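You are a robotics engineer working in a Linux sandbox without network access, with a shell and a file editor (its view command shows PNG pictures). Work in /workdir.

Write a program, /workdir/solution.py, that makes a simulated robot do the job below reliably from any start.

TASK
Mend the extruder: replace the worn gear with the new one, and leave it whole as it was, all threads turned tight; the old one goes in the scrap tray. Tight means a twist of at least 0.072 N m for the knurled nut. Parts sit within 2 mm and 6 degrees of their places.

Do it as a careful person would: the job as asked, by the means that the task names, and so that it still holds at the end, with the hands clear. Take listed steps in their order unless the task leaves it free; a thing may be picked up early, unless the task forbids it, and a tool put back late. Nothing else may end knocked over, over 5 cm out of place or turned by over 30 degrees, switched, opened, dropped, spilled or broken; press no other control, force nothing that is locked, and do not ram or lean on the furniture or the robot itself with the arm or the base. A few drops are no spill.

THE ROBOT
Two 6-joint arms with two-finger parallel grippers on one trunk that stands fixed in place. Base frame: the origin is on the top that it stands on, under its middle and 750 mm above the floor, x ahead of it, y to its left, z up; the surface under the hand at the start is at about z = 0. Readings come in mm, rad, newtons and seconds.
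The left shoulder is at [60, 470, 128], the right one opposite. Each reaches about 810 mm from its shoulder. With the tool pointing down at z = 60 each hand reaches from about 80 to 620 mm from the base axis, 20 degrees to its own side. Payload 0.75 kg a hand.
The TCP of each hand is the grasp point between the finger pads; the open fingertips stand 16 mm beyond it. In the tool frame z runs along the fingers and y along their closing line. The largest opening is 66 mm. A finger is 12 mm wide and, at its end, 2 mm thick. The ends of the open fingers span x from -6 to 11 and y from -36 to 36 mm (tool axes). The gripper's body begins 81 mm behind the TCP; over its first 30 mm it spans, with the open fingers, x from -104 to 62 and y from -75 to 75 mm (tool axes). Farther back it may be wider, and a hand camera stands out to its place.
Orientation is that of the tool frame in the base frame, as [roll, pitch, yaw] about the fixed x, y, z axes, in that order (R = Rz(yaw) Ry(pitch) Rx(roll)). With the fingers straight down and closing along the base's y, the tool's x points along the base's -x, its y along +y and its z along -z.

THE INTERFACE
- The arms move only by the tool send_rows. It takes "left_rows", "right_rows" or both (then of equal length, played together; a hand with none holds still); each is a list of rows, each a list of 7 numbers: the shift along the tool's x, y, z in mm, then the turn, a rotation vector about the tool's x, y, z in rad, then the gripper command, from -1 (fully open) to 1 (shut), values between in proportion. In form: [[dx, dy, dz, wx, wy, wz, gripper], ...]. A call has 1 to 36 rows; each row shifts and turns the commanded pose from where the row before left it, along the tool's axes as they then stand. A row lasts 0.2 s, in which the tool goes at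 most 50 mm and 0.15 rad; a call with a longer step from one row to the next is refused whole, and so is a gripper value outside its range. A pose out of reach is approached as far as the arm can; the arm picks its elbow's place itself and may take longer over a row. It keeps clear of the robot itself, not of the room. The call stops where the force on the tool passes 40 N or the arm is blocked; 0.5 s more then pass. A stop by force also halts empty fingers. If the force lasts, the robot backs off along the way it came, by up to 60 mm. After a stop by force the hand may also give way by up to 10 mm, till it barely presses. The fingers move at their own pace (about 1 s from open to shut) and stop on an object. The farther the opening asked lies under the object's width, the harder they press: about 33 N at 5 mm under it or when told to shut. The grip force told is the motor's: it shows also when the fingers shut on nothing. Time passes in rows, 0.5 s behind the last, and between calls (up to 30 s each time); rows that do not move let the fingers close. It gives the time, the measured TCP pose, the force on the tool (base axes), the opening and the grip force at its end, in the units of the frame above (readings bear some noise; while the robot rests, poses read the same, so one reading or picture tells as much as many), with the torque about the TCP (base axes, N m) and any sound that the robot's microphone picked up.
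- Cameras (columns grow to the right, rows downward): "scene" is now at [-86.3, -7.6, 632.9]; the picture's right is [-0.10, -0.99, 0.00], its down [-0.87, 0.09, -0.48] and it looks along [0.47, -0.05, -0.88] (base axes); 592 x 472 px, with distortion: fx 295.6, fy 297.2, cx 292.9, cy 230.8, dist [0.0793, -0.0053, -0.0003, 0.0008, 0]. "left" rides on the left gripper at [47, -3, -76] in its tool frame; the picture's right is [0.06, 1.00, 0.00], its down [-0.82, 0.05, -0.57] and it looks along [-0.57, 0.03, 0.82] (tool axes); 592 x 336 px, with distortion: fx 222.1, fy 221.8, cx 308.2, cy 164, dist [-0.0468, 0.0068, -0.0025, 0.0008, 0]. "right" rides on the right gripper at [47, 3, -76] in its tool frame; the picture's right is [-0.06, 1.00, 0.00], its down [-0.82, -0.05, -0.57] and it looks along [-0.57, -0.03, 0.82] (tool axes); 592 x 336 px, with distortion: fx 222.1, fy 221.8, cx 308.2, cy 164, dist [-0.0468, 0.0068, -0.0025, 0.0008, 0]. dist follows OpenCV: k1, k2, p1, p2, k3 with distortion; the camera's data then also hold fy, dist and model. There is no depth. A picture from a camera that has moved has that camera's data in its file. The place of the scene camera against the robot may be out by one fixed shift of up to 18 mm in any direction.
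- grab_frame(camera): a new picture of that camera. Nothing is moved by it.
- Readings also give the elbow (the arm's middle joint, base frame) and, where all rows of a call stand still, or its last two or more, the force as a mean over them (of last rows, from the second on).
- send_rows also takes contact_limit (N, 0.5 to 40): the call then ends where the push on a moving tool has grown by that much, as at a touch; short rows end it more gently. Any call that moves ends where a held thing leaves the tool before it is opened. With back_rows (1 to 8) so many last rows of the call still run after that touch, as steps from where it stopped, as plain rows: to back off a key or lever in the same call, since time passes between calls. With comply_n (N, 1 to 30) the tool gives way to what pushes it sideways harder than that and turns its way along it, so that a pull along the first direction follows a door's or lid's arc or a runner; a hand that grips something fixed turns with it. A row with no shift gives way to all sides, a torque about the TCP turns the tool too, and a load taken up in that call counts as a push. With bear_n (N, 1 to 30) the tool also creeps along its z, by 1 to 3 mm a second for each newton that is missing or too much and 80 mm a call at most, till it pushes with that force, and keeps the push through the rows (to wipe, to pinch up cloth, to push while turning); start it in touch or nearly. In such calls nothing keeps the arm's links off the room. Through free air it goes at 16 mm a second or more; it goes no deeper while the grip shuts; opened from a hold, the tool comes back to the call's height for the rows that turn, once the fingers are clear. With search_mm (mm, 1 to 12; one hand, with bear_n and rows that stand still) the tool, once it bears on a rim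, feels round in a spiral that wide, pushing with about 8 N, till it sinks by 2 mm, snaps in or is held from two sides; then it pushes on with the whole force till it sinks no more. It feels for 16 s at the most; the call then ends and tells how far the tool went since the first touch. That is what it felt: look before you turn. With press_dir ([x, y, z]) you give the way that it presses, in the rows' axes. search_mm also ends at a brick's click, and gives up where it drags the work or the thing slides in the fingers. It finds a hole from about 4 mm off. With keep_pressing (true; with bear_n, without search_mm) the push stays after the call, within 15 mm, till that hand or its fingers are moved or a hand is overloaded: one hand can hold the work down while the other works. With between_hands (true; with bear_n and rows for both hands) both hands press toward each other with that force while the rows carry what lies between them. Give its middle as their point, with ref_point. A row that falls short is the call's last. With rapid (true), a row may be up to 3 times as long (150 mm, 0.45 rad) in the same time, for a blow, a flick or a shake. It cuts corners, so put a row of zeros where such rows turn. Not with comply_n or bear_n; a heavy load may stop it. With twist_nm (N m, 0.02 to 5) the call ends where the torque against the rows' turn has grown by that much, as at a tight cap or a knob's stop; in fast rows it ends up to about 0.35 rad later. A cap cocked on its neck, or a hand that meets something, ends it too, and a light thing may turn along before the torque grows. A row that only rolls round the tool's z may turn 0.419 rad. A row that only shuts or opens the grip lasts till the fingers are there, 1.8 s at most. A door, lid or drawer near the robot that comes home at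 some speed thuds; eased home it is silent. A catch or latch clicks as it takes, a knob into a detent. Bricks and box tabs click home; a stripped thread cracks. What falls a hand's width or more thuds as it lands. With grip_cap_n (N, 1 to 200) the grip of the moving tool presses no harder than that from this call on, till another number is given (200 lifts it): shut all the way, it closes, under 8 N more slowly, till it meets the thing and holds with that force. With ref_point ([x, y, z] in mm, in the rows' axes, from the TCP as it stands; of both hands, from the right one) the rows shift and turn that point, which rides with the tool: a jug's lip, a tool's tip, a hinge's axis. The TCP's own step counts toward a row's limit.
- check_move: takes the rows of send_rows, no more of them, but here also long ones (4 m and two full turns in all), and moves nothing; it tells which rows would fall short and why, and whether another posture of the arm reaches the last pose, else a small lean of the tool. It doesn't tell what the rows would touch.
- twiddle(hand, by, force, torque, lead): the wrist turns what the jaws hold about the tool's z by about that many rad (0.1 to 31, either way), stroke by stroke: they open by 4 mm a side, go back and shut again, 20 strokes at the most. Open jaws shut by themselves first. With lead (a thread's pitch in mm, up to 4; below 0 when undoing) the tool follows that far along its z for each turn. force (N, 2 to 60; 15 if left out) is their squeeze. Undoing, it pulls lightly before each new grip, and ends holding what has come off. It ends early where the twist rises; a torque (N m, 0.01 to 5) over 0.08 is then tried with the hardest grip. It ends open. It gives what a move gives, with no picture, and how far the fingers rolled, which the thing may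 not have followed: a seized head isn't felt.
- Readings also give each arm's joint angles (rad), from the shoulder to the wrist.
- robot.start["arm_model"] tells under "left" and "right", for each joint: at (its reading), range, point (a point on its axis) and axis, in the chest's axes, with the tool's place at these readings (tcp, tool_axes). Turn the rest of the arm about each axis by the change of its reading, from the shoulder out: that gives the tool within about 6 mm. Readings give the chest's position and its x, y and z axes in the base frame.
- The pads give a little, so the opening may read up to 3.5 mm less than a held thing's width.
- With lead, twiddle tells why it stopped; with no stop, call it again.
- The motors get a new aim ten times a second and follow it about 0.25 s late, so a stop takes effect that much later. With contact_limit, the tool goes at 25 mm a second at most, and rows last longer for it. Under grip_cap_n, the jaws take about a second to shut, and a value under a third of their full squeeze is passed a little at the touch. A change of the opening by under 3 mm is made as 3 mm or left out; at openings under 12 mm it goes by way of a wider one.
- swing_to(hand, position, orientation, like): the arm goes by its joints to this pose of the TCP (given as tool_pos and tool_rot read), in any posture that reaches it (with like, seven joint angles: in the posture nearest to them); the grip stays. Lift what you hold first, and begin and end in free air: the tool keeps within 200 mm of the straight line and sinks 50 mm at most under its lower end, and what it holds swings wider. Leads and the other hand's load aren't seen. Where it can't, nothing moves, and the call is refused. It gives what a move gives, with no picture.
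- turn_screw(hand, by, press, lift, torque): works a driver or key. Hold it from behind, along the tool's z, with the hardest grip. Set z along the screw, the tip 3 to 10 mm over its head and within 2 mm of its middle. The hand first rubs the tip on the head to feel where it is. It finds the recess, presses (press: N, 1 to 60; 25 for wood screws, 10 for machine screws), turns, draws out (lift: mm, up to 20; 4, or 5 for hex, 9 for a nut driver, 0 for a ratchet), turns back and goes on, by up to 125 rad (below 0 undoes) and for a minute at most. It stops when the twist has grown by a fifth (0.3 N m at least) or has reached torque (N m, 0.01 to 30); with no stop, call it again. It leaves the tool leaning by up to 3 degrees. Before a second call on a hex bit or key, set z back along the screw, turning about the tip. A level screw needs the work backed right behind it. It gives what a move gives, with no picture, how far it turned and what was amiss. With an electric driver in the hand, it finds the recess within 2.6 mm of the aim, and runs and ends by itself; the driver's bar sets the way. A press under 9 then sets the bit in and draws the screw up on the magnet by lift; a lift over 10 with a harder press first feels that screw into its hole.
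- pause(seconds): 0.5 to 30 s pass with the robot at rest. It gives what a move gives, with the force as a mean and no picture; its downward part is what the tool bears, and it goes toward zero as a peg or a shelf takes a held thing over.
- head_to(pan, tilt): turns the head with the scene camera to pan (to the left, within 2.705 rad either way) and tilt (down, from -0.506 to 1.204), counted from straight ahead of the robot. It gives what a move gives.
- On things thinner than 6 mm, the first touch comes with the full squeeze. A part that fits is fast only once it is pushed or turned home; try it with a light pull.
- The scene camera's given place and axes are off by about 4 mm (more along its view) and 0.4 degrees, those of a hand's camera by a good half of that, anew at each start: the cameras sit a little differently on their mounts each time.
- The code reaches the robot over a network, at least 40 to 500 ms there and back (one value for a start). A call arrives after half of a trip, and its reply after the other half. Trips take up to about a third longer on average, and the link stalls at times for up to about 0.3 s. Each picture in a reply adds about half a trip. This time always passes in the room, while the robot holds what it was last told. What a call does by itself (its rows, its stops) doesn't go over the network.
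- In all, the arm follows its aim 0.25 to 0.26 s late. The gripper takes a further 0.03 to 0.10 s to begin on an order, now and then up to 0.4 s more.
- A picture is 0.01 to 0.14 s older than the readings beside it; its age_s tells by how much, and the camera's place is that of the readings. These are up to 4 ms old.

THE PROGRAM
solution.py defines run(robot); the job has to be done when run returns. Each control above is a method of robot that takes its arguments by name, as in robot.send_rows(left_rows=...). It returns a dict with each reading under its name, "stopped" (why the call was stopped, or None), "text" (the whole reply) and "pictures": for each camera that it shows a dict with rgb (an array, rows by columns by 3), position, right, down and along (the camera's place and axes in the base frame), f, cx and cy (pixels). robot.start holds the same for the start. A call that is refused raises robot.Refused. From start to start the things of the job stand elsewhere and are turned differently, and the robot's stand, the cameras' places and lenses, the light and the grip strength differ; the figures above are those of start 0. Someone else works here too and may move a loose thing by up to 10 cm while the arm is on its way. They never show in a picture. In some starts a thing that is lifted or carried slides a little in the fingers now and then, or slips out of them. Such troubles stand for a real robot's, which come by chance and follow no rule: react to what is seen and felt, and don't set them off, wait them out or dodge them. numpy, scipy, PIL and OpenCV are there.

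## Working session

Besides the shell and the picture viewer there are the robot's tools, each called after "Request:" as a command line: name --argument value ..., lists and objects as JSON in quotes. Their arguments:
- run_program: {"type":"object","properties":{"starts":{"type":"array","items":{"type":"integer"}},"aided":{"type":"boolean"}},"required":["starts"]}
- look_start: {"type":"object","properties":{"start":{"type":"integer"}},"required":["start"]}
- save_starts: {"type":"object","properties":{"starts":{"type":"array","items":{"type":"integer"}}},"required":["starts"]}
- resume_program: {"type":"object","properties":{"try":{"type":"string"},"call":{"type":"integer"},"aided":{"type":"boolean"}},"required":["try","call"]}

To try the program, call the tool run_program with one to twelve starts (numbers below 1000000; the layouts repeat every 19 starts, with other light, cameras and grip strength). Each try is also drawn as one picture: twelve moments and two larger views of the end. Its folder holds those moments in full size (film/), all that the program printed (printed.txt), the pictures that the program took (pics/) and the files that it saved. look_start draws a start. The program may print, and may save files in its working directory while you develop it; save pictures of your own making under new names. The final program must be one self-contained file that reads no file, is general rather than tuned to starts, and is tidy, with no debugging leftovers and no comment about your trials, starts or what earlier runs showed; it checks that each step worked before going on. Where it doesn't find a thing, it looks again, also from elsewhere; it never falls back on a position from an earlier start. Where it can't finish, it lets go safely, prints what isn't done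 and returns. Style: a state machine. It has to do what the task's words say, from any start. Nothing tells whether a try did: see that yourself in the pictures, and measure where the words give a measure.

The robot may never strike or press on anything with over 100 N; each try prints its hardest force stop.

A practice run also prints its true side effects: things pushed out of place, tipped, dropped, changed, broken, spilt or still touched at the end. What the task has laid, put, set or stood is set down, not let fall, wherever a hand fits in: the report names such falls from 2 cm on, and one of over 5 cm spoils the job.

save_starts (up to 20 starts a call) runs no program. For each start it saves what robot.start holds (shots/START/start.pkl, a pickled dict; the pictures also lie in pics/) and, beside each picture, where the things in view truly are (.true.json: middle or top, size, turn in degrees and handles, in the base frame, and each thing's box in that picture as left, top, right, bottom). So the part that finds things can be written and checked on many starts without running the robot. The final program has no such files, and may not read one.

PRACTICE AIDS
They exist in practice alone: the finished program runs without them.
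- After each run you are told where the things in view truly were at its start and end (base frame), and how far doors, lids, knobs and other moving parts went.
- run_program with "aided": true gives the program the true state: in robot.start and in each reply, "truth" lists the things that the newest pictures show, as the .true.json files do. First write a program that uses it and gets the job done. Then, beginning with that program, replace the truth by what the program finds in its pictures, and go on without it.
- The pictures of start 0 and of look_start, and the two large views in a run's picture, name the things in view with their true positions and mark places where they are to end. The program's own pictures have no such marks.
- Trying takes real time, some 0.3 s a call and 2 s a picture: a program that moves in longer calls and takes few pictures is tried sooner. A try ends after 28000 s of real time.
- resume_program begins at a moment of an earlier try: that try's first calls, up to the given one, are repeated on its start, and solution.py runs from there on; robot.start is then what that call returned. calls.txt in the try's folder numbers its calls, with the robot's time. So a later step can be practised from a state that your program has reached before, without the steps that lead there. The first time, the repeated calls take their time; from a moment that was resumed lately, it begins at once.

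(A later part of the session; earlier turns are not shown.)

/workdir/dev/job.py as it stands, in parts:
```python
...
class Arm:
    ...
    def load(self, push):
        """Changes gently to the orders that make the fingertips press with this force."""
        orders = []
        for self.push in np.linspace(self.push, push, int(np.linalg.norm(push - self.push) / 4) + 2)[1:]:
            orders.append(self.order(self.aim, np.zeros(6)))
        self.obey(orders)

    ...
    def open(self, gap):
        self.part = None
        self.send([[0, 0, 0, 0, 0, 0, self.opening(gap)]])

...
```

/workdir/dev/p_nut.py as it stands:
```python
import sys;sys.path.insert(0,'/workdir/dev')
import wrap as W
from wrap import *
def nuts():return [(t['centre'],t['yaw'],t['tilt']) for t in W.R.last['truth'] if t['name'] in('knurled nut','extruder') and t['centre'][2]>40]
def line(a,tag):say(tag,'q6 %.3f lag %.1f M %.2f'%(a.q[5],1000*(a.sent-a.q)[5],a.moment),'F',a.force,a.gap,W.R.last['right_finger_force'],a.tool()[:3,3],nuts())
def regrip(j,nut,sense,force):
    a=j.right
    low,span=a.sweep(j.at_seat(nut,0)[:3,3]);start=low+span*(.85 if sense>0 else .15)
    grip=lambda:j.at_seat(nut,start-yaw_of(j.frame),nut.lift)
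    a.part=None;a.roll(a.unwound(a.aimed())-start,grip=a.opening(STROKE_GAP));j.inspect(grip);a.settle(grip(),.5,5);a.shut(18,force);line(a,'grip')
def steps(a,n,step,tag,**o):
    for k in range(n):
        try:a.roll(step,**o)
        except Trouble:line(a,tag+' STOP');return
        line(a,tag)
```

```bash
cd /workdir; cat solution.py; cut -c1-220 runs/035_start19/say.txt | grep -v "find\|settle" | head -70
```

```text
import sys,os;sys.path.insert(0,'/workdir/dev');os.environ['QUIET']='1'
from p_nut import *
def probe(j):
    a=j.right;nut=j.nuts[0]
    regrip(j,nut,-1,28)
    steps(a,1,-4,'undo')
    steps(a,1,3,'free',twist_nm=.04);steps(a,1,-3,'undo')
    steps(a,1,3,'free',twist_nm=.02)
    regrip(j,nut,1,28)
    steps(a,1,4,'fast',twist_nm=.05)
    for tw in (.06,.08,.10,.12,.14):
        a.open(24);a.roll(-.5);a.shut(18,28)
        steps(a,1,.5,f'tw{tw}',pace=.05,twist_nm=tw)
    for k in range(3):a.read(j.robot.pause(seconds=2));line(a,'pause')
    for k in range(3):a.send([[0]*6+[1]]*4);line(a,'still')
    for tw in (.02,.03,.04,.06):
        a.open(24);a.roll(-.5);a.shut(18,12)
        steps(a,1,.5,f'soft tw{tw}',pace=.05,twist_nm=tw)
    for k in range(3):a.read(j.robot.pause(seconds=2));line(a,'pause')
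    a.open(24);steps(a,1,.2,'open')
    for k in range(3):a.read(j.robot.pause(seconds=2));line(a,'pause')
def run(robot): W.main(robot,ckpt='033_start19/ck_521_s5.pkl',first=None,then=probe)
[530 765s]  shut 16.3
[530 765s] grip q6 1.837 lag -20.9 M 0.08 F [1.3 2.7 1.1] 16.3 24.5 [ 183.86 -253.26  100.36] [([167.0, -233.0, 46.0], -99.0, 0), ([180.0, -250.0, 89.0], -94.0, 0)]
[531 767s] undo q6 -2.149 lag -33.7 M -0.05 F [1.9 1.4 3.8] 16.1 24.6 [ 183.9 -253.4  100.6] [([167.0, -233.0, 46.0], -99.0, 0), ([180.0, -250.0, 89.0], 135.0, 0)]
[532 771s] free q6 0.822 lag -6.2 M 0.02 F [1.7 0.7 0.1] 16.1 25.3 [ 183.83 -254.24  100.29] [([167.0, -233.0, 46.0], -100.0, 0), ([180.0, -251.0, 89.0], -35.0, 0)]
[533 773s] undo q6 -2.150 lag -32.4 M -0.02 F [1.3 0.4 4.4] 16.1 24.6 [ 183.94 -254.35  100.59] [([167.0, -233.0, 46.0], -100.0, 0), ([180.0, -251.0, 89.0], 135.0, 0)]
[534 778s] free q6 0.831 lag -14.4 M 0.05 F [0.7 0.2 2.1] 16.1 24.5 [ 184.03 -254.52  100.23] [([168.0, -233.0, 46.0], -101.0, 0), ([180.0, -251.0, 89.0], -35.0, 0)]
[541 786s]  shut 16.3
[541 786s] grip q6 -2.034 lag -27.8 M 0.02 F [1.5 4.5 0.2] 16.3 24.2 [ 183.59 -254.49   99.98] [([168.0, -233.0, 46.0], -101.0, 0), ([180.0, -251.0, 89.0], -35.0, 0)]
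[542 789s] STOPPED stopped in row 6 (right hand): the torque grew by the amount asked; the commanded pose is now the measured one
[543 791s] fast STOP q6 0.007 lag 0.0 M -0.08 F [-0.8 -0.3 -0.4] 16.3 24.2 [ 184.4  -254.77   99.93] [([168.0, -234.0, 46.0], -102.0, 0), ([180.0, -252.0, 89.0], -152.0, 0)]
[546 795s]  shut 16.3
[547 796s] STOPPED stopped in row 3 (right hand): the torque grew by the amount asked; the commanded pose is now the measured one
[548 798s] tw0.06 STOP q6 -0.417 lag 0.0 M -0.07 F [2.1 0.3 1. ] 16.3 24.2 [ 184.19 -254.69   99.91] [([168.0, -234.0, 46.0], -102.0, 0), ([180.0, -252.0, 89.0], -157.0, 0)]
[551 802s]  shut 16.3
[552 804s] STOPPED stopped in row 4 (right hand): the torque grew by the amount asked; the commanded pose is now the measured one
[553 806s] tw0.08 STOP q6 -0.756 lag 0.0 M -0.06 F [0.3 1.5 0.7] 16.3 25.4 [ 184.2  -254.97   99.83] [([168.0, -234.0, 46.0], -101.0, 0), ([180.0, -252.0, 89.0], -166.0, 0)]
[556 809s]  shut 16.6
[557 811s] STOPPED stopped in row 4 (right hand): the torque grew by the amount asked; the commanded pose is now the measured one
[558 813s] tw0.1 STOP q6 -1.132 lag 0.0 M 0.00 F [-0.8 -0.9 -0.2] 16.6 25.0 [ 184.12 -255.15   99.95] [([168.0, -234.0, 46.0], -101.0, 0), ([180.0, -252.0, 89.0], -172.0, 0)]
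[561 816s]  shut 16.3
[562 819s] STOPPED stopped in row 6 (right hand): the torque grew by the amount asked; the commanded pose is now the measured one
[563 821s] tw0.12 STOP q6 -1.402 lag 0.0 M -0.04 F [0.9 0.4 1.1] 16.3 23.4 [ 184.12 -255.02   99.87] [([169.0, -234.0, 46.0], -101.0, 0), ([181.0, -252.0, 89.0], -174.0, 0)]
[566 824s]  shut 16.6
[567 828s] tw0.14 q6 -1.424 lag 22.0 M 0.16 F [ 1.8  0.3 -0.4] 16.1 21.4 [ 183.83 -255.     99.87] [([169.0, -234.0, 46.0], -102.0, 0), ([181.0, -253.0, 89.0], -176.0, 0)]
[568 831s] pause q6 -1.422 lag 20.0 M 0.07 F [ 0.5 -0.2  0.2] 16.1 22.2 [ 183.83 -255.     99.97] [([169.0, -234.0, 46.0], -102.0, 0), ([181.0, -253.0, 89.0], -176.0, 0)]
[569 834s] pause q6 -1.423 lag 20.6 M 0.05 F [0.2 0.3 0.1] 16.1 22.1 [ 183.82 -255.04   99.94] [([169.0, -234.0, 46.0], -102.0, 0), ([181.0, -253.0, 89.0], -176.0, 0)]
[570 836s] pause q6 -1.423 lag 20.6 M 0.04 F [-0.2 -0.7 -0.5] 16.1 22.9 [ 183.82 -255.04   99.94] [([169.0, -234.0, 46.0], -102.0, 0), ([181.0, -253.0, 89.0], -176.0, 0)]
[571 838s] still q6 -1.421 lag 18.9 M 0.06 F [-0.5 -0.8  0. ] 16.1 22.5 [ 183.84 -255.04   99.94] [([169.0, -234.0, 46.0], -102.0, 0), ([181.0, -253.0, 89.0], -176.0, 0)]
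[572 840s] still q6 -1.421 lag 18.6 M 0.07 F [ 0.1  0.5 -0.6] 16.1 22.0 [ 183.83 -254.93   99.94] [([169.0, -234.0, 46.0], -102.0, 0), ([181.0, -253.0, 89.0], -176.0, 0)]
[573 841s] still q6 -1.421 lag 18.6 M 0.02 F [-0.1 -0.9 -0.4] 16.1 22.0 [ 183.83 -254.93   99.94] [([169.0, -234.0, 46.0], -102.0, 0), ([181.0, -253.0, 89.0], -176.0, 0)]
[576 845s]  shut 16.8
[577 846s] STOPPED stopped in row 3 (right hand): the torque grew by the amount asked; the commanded pose is now the measured one
[578 848s] soft tw0.02 STOP q6 -1.861 lag 0.0 M -0.08 F [0.7 0.5 1. ] 16.8 9.9 [ 183.85 -255.41   99.77] [([169.0, -234.0, 46.0], -102.0, 0), ([181.0, -253.0, 89.0], -176.0, 0)]
[581 852s]  shut 16.8
[582 854s] STOPPED stopped in row 5 (right hand): the torque grew by the amount asked; the commanded pose is now the measured one
[583 856s] soft tw0.03 STOP q6 -2.182 lag 0.0 M -0.11 F [ 0.   0.  -0.6] 16.8 10.1 [ 183.39 -255.99   99.59] [([169.0, -234.0, 46.0], -102.0, 0), ([181.0, -253.0, 89.0], -176.0, 0)]
[586 860s]  shut 16.8
[587 861s] STOPPED stopped in row 4 (right hand): the torque grew by the amount asked; the commanded pose is now the measured one
[588 863s] soft tw0.04 STOP q6 -2.556 lag 0.0 M -0.05 F [-0.1 -0.7  0.4] 16.8 10.2 [ 184.18 -255.96   99.72] [([169.0, -234.0, 46.0], -102.0, 0), ([181.0, -253.0, 89.0], -176.0, 0)]
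[591 867s]  shut 16.8
[592 869s] STOPPED stopped in row 5 (right hand): the torque grew by the amount asked; the commanded pose is now the measured one
[593 871s] soft tw0.06 STOP q6 -2.883 lag 0.0 M -0.03 F [-0.8 -1.5 -0.8] 16.8 10.1 [ 184.01 -256.36   99.73] [([169.0, -234.0, 46.0], -102.0, 0), ([181.0, -253.0, 89.0], -177.0, 0)]
[594 874s] pause q6 -2.885 lag 1.9 M -0.03 F [ 0.3 -0.2  0.2] 16.8 9.9 [ 184.01 -256.36   99.73] [([169.0, -234.0, 46.0], -102.0, 0), ([181.0, -253.0, 89.0], -177.0, 0)]
[595 876s] pause q6 -2.883 lag -0.5 M -0.01 F [ 0.8 -0.3  0.6] 16.8 10.1 [ 184.02 -256.32   99.76] [([169.0, -234.0, 46.0], -102.0, 0), ([181.0, -253.0, 89.0], -177.0, 0)]
[596 879s] pause q6 -2.883 lag 0.1 M -0.02 F [ 0.4 -1.1 -0.7] 16.8 9.3 [ 184.03 -256.34   99.73] [([169.0, -234.0, 46.0], -102.0, 0), ([181.0, -253.0, 89.0], -177.0, 0)]
[598 881s] open q6 -2.698 lag 14.5 M 0.01 F [ 0.6 -0.3  0. ] 23.7 0.0 [ 183.82 -256.23   99.74] [([169.0, -234.0, 46.0], -102.0, 0), ([181.0, -253.0, 89.0], -177.0, 0)]
[599 884s] pause q6 -2.695 lag 11.9 M 0.05 F [ 0.9 -0.8 -0.7] 23.7 0.0 [ 184.13 -256.42   99.85] [([169.0, -234.0, 46.0], -102.0, 0), ([181.0, -253.0, 89.0], -177.0, 0)]
[600 886s] pause q6 -2.695 lag 11.9 M 0.03 F [-0.1  0.9  0.8] 23.7 0.0 [ 184.13 -256.42   99.85] [([169.0, -234.0, 46.0], -102.0, 0), ([181.0, -253.0, 89.0], -177.0, 0)]
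[601 889s] pause q6 -2.695 lag 11.9 M 0.02 F [ 0.8  0.4 -0.3] 23.7 0.2 [ 184.14 -256.42   99.95] [([169.0, -234.0, 46.0], -102.0, 0), ([181.0, -253.0, 89.0], -177.0, 0)]
```

```bash
cd /workdir; sed -n '/STATE take_off_gear/,/STATE scrap_gear/p' runs/024_start21/say.txt | cut -c1-210; sed -n '/STATE fit_nut/,$p' runs/033_start19/say.txt | cut -c1-230 | head -40
```

```text
[243 379s] STATE take_off_gear [('extruder', [178.0, -189.0, 46.0], -140.0, 0), ('extruder cover', [29.0, -268.0, 5.0], -135.0, 0), ('new gear', [188.0, 47.0, 13.0], -83.0, 0), ('knurled nut', [62.0, -132.0, 7.
[246 383s]  find v36 0.89 at [ 184.61 -186.9     0.84] -139.6 moved [-0.2   0.14  0.71]
[248 386s]  place [196.    -2.     4.13]
[248 386s]  plan 0.0 [-15.5 -15.5] [-90.76  45.  ]
[253 394s]  find v37 0.91 at [ 181.22 -188.52    2.3 ] -140.0 moved [-3.71 -0.4   1.45]
[255 399s]  settle 2 [3.07 0.13 2.98] [-0.4  -0.66  0.26]
[258 402s]  settle 3 [ 0.15  0.36 -1.4 ] [ 0.14  0.15 -0.  ]
[264 409s]  settle 6 [-0.43 -0.09 -0.52] [-0.18  0.29  0.  ]
[265 410s]  shut 7.6
[266 412s]  bear 12 moved [-0.77  0.37 -0.14] F [ 1.3 -6.  11.9]
[270 420s]  find v38 0.68 at [ 184.97 -186.69    0.95] -139.4 moved [0.18 0.12 0.82]
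[273 423s]  settle 3 [ 0.42 -0.28  0.34] [-0.12 -0.18 -0.28]
[277 428s]  settle 4 [-0.67  0.14 -0.52] [-0.07  0.05  0.31]
[278 429s]  shut 16.7
[279 430s]  bear 0 moved [0. 0. 0.] F [0.4 1.1 0.2]
[280 431s]  glide 1 True lag [-0.1  0.  -1. ] z 80.1 Fz [-13.8]
[281 432s]  glide 1 True lag [-0.21  0.   -1.9 ] z 80.2 Fz [-14.7]
[282 433s]  glide 1 True lag [-0.39  0.   -2.7 ] z 80.4 Fz [-15.8]
[283 434s]  glide 1 True lag [-0.72  0.2  -3.52] z 80.6 Fz [-17.3]
[284 435s]  glide 1 True lag [-1.11  0.1  -4.23] z 80.9 Fz [-18.8]
[285 436s]  glide 1 True lag [-1.23  0.01 -5.05] z 81.1 Fz [-18.1]
[286 437s]  glide 1 True lag [-1.42 -0.29 -5.87] z 81.3 Fz [-19.8]
[287 438s]  glide 1 True lag [-1.54 -0.39 -6.59] z 81.5 Fz [-19.6]
[288 439s]  glide 1 True lag [-1.67 -0.29 -0.85] z 88.3 Fz [-3.6]
[289 440s]  bear 0 moved [ 0.08 -0.1   0.3 ] F [-0.5 -0.6 -0.7]
[293 444s]  glide 6 True lag [-0.04  0.1   0.14] z 94.4 Fz [-2.6, -2.6, -2.6, -2.2]
[299 450s]  glide 15.7 True lag [-0.61 -0.61 -0.56] z 109.4 Fz [-3.0, -2.8, -3.0, -2.9, -3.1, -2.2]
[301 453s]  bear 0 moved [-0.33 -0.12  0.57] F [-0.6 -1.4 -3. ]
[308 468s]  hold v39 1.0 [-0.32 -0.02 29.71] [-0.17 -4.81  0.01]
[310 470s]  settle 2 [ 0.49  0.02 -1.76] [0.05 0.21 0.24]
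[315 476s]  glide -22 False lag [ 1.37 -0.09  0.04] z 29.8 Fz [0.9, 1.7, 1.4, 5.4, 7.3]
[316 477s]  bear 0 moved [ 0.02 -0.    0.02] F [-0.7 -0.8  0.7]
[318 479s] STATE scrap_gear [('extruder', [178.0, -190.0, 46.0], -140.0, 0), ('extruder cover', [29.0, -268.0, 5.0], -135.0, 0), ('new gear', [188.0, 47.0, 13.0], -83.0, 0), ('knurled nut', [62.0, -132.0, 7.0],
[448 640s] STATE fit_nut [('extruder', [164.0, -229.0, 46.0], -95.0, 0), ('extruder cover', [164.0, -229.0, 78.0], -94.0, 0), ('new gear', [164.0, -229.0, 63.0], -125.0, 0), ('knurled nut', [123.0, -103.0, 7.0], -166.0, 0), ('knur
[452 645s]  find v4 0.96 at [  43.79 -194.03   -0.65] 165.8 moved [-0.84  0.02  0.19]
[455 649s]  settle 2 [-0.6   0.51 -0.25] [-0.27 -0.05  0.06]
[457 651s]  settle 2 [0.33 0.71 0.32] [-0.07 -0.13  0.02]
[458 652s]  shut 16.1
[462 657s]  hold v5 0.96 [ 0.93  0.15 18.84] [-0.04  0.69 -0.  ]
[462 657s]  find v5 0.85 at [ 167.13 -233.41   -0.96] -94.2 moved [ 0.87 -0.51 -0.12]
[464 660s]  settle 2 [-0.39  0.11  0.05] [0.12 0.18 0.04]
[467 662s]  hold v6 0.97 [ 0.93  0.15 18.83] [-0.05  0.68 -0.  ]
[467 662s]  find v6 0.75 at [ 167.03 -232.88   -0.63] -93.9 moved [0.1  0.35 0.21]
[468 664s]  settle 1 [ 0.14 -0.14  0.75] [-0.14  0.16  0.05]
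[475 670s]  glide -7 True lag [-0.11 -0.45  1.96] z 106.2 Fz [0.4, 0.4, 0.7, 1.7, 4.5, 7.0, 6.9]
[477 672s]  glide -11.8 False lag [-0.56 -0.65  2.88] z 103.2 Fz [6.2, 14.3]
[477 672s] on 84.96133388390334 [([164.0, -229.0, 46.0], -95.0, 0), ([178.0, -246.0, 94.0], -45.0, 0)]
[478 676s]  roll 5.53 lag [ 0.59 -1.27  0.97] J6 -8.4 M 0.07 F [-0.2 -3.3 11.7] gap 16.6 12.7
[478 676s] first 83.04930011006398 [([164.0, -229.0, 46.0], -95.0, 0), ([178.0, -246.0, 93.0], -3.0, 0)]
[479 680s]  roll -5.58 lag [-0.28 -1.45 -2.78] J6 -24.7 M 0.01 F [ 1.5  1.6 -0.2] gap 27.6 0.1
[482 682s]  find v7 0.84 at [ 166.96 -233.27   -0.81] -94.0 moved [ 0.31 -0.29  0.02]
[483 684s]  settle 1 [ 0.07 -0.22  0.16] [ 0.16 -0.2  -0.09]
[484 688s]  roll 5.53 lag [ 0.3  -1.92 -0.27] J6 -4.5 M 0.01 F [ 0.2 -0.3  2. ] gap 16.8 9.7
[484 688s] stroke 0 3.796 [([165.0, -230.0, 46.0], -97.0, 0), ([178.0, -248.0, 92.0], 42.0, 0)]
[485 692s]  roll -5.53 lag [ 0.51 -0.85 -0.89] J6 -25.9 M -0.01 F [1.1 1.8 0.8] gap 27.6 0.0
[488 694s]  find v8 0.81 at [ 167.91 -234.16   -0.67] -95.5 moved [ 0.89 -0.9   0.16]
[492 699s]  settle 4 [0.03 0.08 0.3 ] [-0.06 -0.07  0.04]
[493 703s]  roll 5.53 lag [-0.11 -0.32 -0.64] J6 -11.3 M 0.04 F [1.4 0.5 0.2] gap 16.8 10.0
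[493 703s] stroke 1 3.0919999999999996 [([165.0, -231.0, 46.0], -97.0, 0), ([178.0, -248.0, 92.0], 87.0, 0)]
[494 707s]  roll -5.53 lag [-1.28 -0.32 -0.83] J6 -28.6 M -0.03 F [-0.1  0.1  1.2] gap 27.6 0.2
[497 709s]  find v9 0.84 at [ 168.15 -234.57   -0.74] -96.0 moved [ 0.29 -0.26  0.1 ]
[498 711s]  settle 1 [ 0.39  0.1  -0.42] [ 0.07 -0.1   0.06]
[499 715s]  roll 5.53 lag [ 0.2  -1.25 -0.93] J6 -1.6 M 0.04 F [1.3 2.7 0.3] gap 16.6 10.2
[499 715s] stroke 2 2.3879999999999995 [([166.0, -232.0, 46.0], -99.0, 0), ([179.0, -249.0, 91.0], 132.0, 0)]
[500 719s]  roll -5.53 lag [-0.12 -2.25 -0.67] J6 -34.9 M -0.03 F [ 0.   1.3 -1. ] gap 27.6 0.0
[503 721s]  find v10 0.82 at [ 169.15 -235.57   -0.89] -97.4 moved [ 0.9  -0.98 -0.06]
[505 724s]  settle 2 [ 0.71 -0.12  0.64] [ 0.02 -0.38  0.2 ]
[506 728s]  roll 5.53 lag [0.85 0.5  1.24] J6 -8.8 M 0.02 F [ 2.2  0.5 -0.6] gap 16.8 9.9
[506 728s] stroke 3 1.6839999999999993 [([167.0, -232.0, 46.0], -99.0, 0), ([179.0, -250.0, 90.0], 177.0, 0)]
[507 732s]  roll -5.53 lag [0.13 1.28 1.33] J6 -36.0 M -0.02 F [ 0.6  2.9 -0.2] gap 27.6 0.1
[510 734s]  find v11 0.87 at [ 170.25 -235.81   -0.95] -98.1 moved [ 1.23 -0.28 -0.12]
[511 736s]  settle 1 [-0.05  0.52  0.85] [ 0.4   0.05 -0.27]
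[512 740s]  roll 5.53 lag [-0.06  0.56  0.55] J6 -3.9 M 0.06 F [-0.2 -0.2 -0.5] gap 16.8 9.8
```

```bash
cd /workdir; python3 -c "
import pickle,glob
for d in sorted(glob.glob('runs/0[23]*')):
    try:C=pickle.load(open(d+'/calls.pkl','rb'))
    except Exception as e:continue
    print(d,[(n,r['heard']) for n,k,kw,r in C if r.get('heard')],max([r.get('right_finger_force',0) for n,k,kw,r in C]),max([r.get('left_finger_force',0) for n,k,kw,r in C]))
"; cut -c1-250 runs/031_start26/say.txt | tail -22; sed -n '/STATE press_gear/,/STATE fit_cover/p' runs/032_start19/say.txt | cut -c1-200
```

```text
runs/022_start19 [] 24.9 0.2
runs/023_start10 [] 0.2 0.3
runs/023_start19 [] 0.2 0.3
runs/024_start19 [(275, 'pop')] 33.5 34.2
runs/024_start21 [(288, 'pop')] 33.6 33.7
runs/024_start26 [] 32.6 32.6
runs/025_start26 [] 32.6 32.5
runs/026_start26 [] 0.1 32.5
runs/027_start26 [(313, 'pop')] 32.5 32.9
runs/028_start26 [] 32.7 32.6
runs/029_start26 [] 32.6 32.7
runs/030_start26 [] 32.6 32.5
runs/031_start26 [(314, 'pop')] 32.4 32.7
runs/032_start19 [(404, 'snap')] 33.6 0.3
runs/033_start19 [(402, 'snap')] 33.7 0.2
runs/034_start19 [] 33.7 0.2
runs/035_start19 [] 26.1 0.3
[279 431s]  find v0 0.91 at [ 153.1  -178.87    0.61] 26.8 moved [ 0.45 -0.09  0.82]
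[282 435s]  settle 3 [-0.52 -0.29 -0.15] [-0.2   0.19 -0.09]
[286 438s]  glide -6 True lag [0.03 1.87 0.34] z 74.5 Fz [1.0, 1.7, 2.0, 1.9]
[287 439s]  shut 16.7
[288 440s] pre [  0.8   3.5 -13. ] [ 152.59 -181.48   74.07]
[289 441s] RES 12 [ 152.37 -182.68   78.57] [  1.8   8.4 -21.1] 16.7 [('extruder', [146.0, -178.0, 46.0], 27.0, 0), ('worn gear', [146.0, -178.0, 63.0], 28.0, 0)] [1.3, -2.9, 20.6] [149.8, -154.6, 70.3]
[293 445s]  find v1 0.92 at [ 152.65 -178.86    0.35] 26.8 moved [-0.46 -0.12  0.55]
[294 447s]  settle 1 [-0.32  0.1   0.24] [ 0.05 -0.06 -0.02]
[298 451s]  glide -6 True lag [0.08 0.89 0.4 ] z 74.3 Fz [1.0, 0.6, 1.5, 1.6]
[299 452s]  shut 16.7
[300 452s] pre [  1.7   2.8 -12.7] [ 152.58 -182.38   74.16]
[301 454s] RES 25 [ 152.13 -183.88   82.85] [ 1.4  1.5 -7.8] 16.7 [('extruder', [146.0, -178.0, 46.0], 27.0, 0), ('worn gear', [146.0, -178.0, 63.0], 27.0, 0)] [0.9, -0.9, 20.4] [149.7, -154.7, 70.3]
[305 458s]  find v2 0.91 at [ 152.84 -179.03    0.36] 26.7 moved [ 0.17 -0.04  0.57]
[307 460s]  settle 2 [-0.01 -0.26  0.02] [ 0.08  0.16 -0.29]
[311 463s]  glide -6 True lag [0.15 0.22 0.32] z 74.2 Fz [1.9, 2.0, 1.4, 2.0]
[312 464s]  shut 16.7
[313 465s] pre [  0.2   0.4 -16.7] [ 152.4  -182.98   73.57]
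[314 466s] HEARD pop
[314 466s] RES 45 [ 154.13 -176.83   99.7 ] [-2.3 -0.8 12.8] 17.1 [('extruder', [146.0, -178.0, 46.0], 27.0, 0), ('worn gear', [148.0, -172.0, 89.0], 28.0, 6)] [1.4, -4.8, 19.4] [149.8, -154.8, 70.2]
[386 566s] STATE press_gear []
[390 569s]  find v0 0.79 at [ 166.28 -232.35   -0.15] -126.2 moved [0.13 0.13 0.69]
[395 574s]  settle 5 [0.45 0.16 0.34] [ 0.07 -0.08  0.04]
[397 577s]  glide -8 True lag [ 0.04 -0.38  0.14] z 93.0 Fz [1.1, 1.2]
[400 580s]  glide -10 False lag [-0.24  0.02  1.66] z 88.5 Fz [1.8, 3.5, 12.6]
[401 582s]   load [  0   0 -10] at [ 165.02 -228.82   88.61] F [ 0.3 -0.4  7.3]
[402 582s]   load [  0   0 -13] at [ 165.12 -228.8    88.51] F [0.9 0.9 9.1]
[403 583s]   load [  0   0 -16] at [ 165.12 -228.91   88.41] F [-0.4  0.3 12.6]
[404 584s] HEARD snap
[404 584s]   load [  0   0 -19] at [ 164.92 -229.32   87.72] F [ 1.3  0.9 15.7]
[405 585s]   load [  0   0 -22] at [ 165.01 -229.32   87.72] F [ 0.8  0.1 16.1]
[406 586s]   load [  0   0 -25] at [ 164.91 -229.32   87.62] F [-0.6  0.1 19.2]
[407 587s]   load [  0   0 -28] at [ 165.02 -229.42   87.62] F [ 2.2  1.5 26.5]
[408 588s]   load [  0   0 -31] at [ 165.03 -229.39   87.63] F [ 1.3  0.6 29.4]
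[409 589s]   load [  0   0 -34] at [ 165.13 -229.39   87.63] F [ 1.  -0.5 33.8]
[410 590s]   load [  0   0 -37] at [ 165.13 -229.39   87.63] F [ 0.9 -0.8 34.1]
[411 591s]   load [  0   0 -40] at [ 165.13 -229.39   87.63] F [ 2.2  0.2 38.8]
[412 594s]   load [0. 0. 0.] at [ 164.92 -229.19   87.73] F [-0.5 -1.6  4.3]
[413 595s] STATE fit_cover [('extruder', [163.0, -229.0, 46.0], -127.0, 0), ('extruder cover', [40.0, -261.0, 5.0], -75.0, 0), ('new gear', [163.0, -229.0, 63.0], -156.0, 0), ('knurled nut', [123.0, -
```

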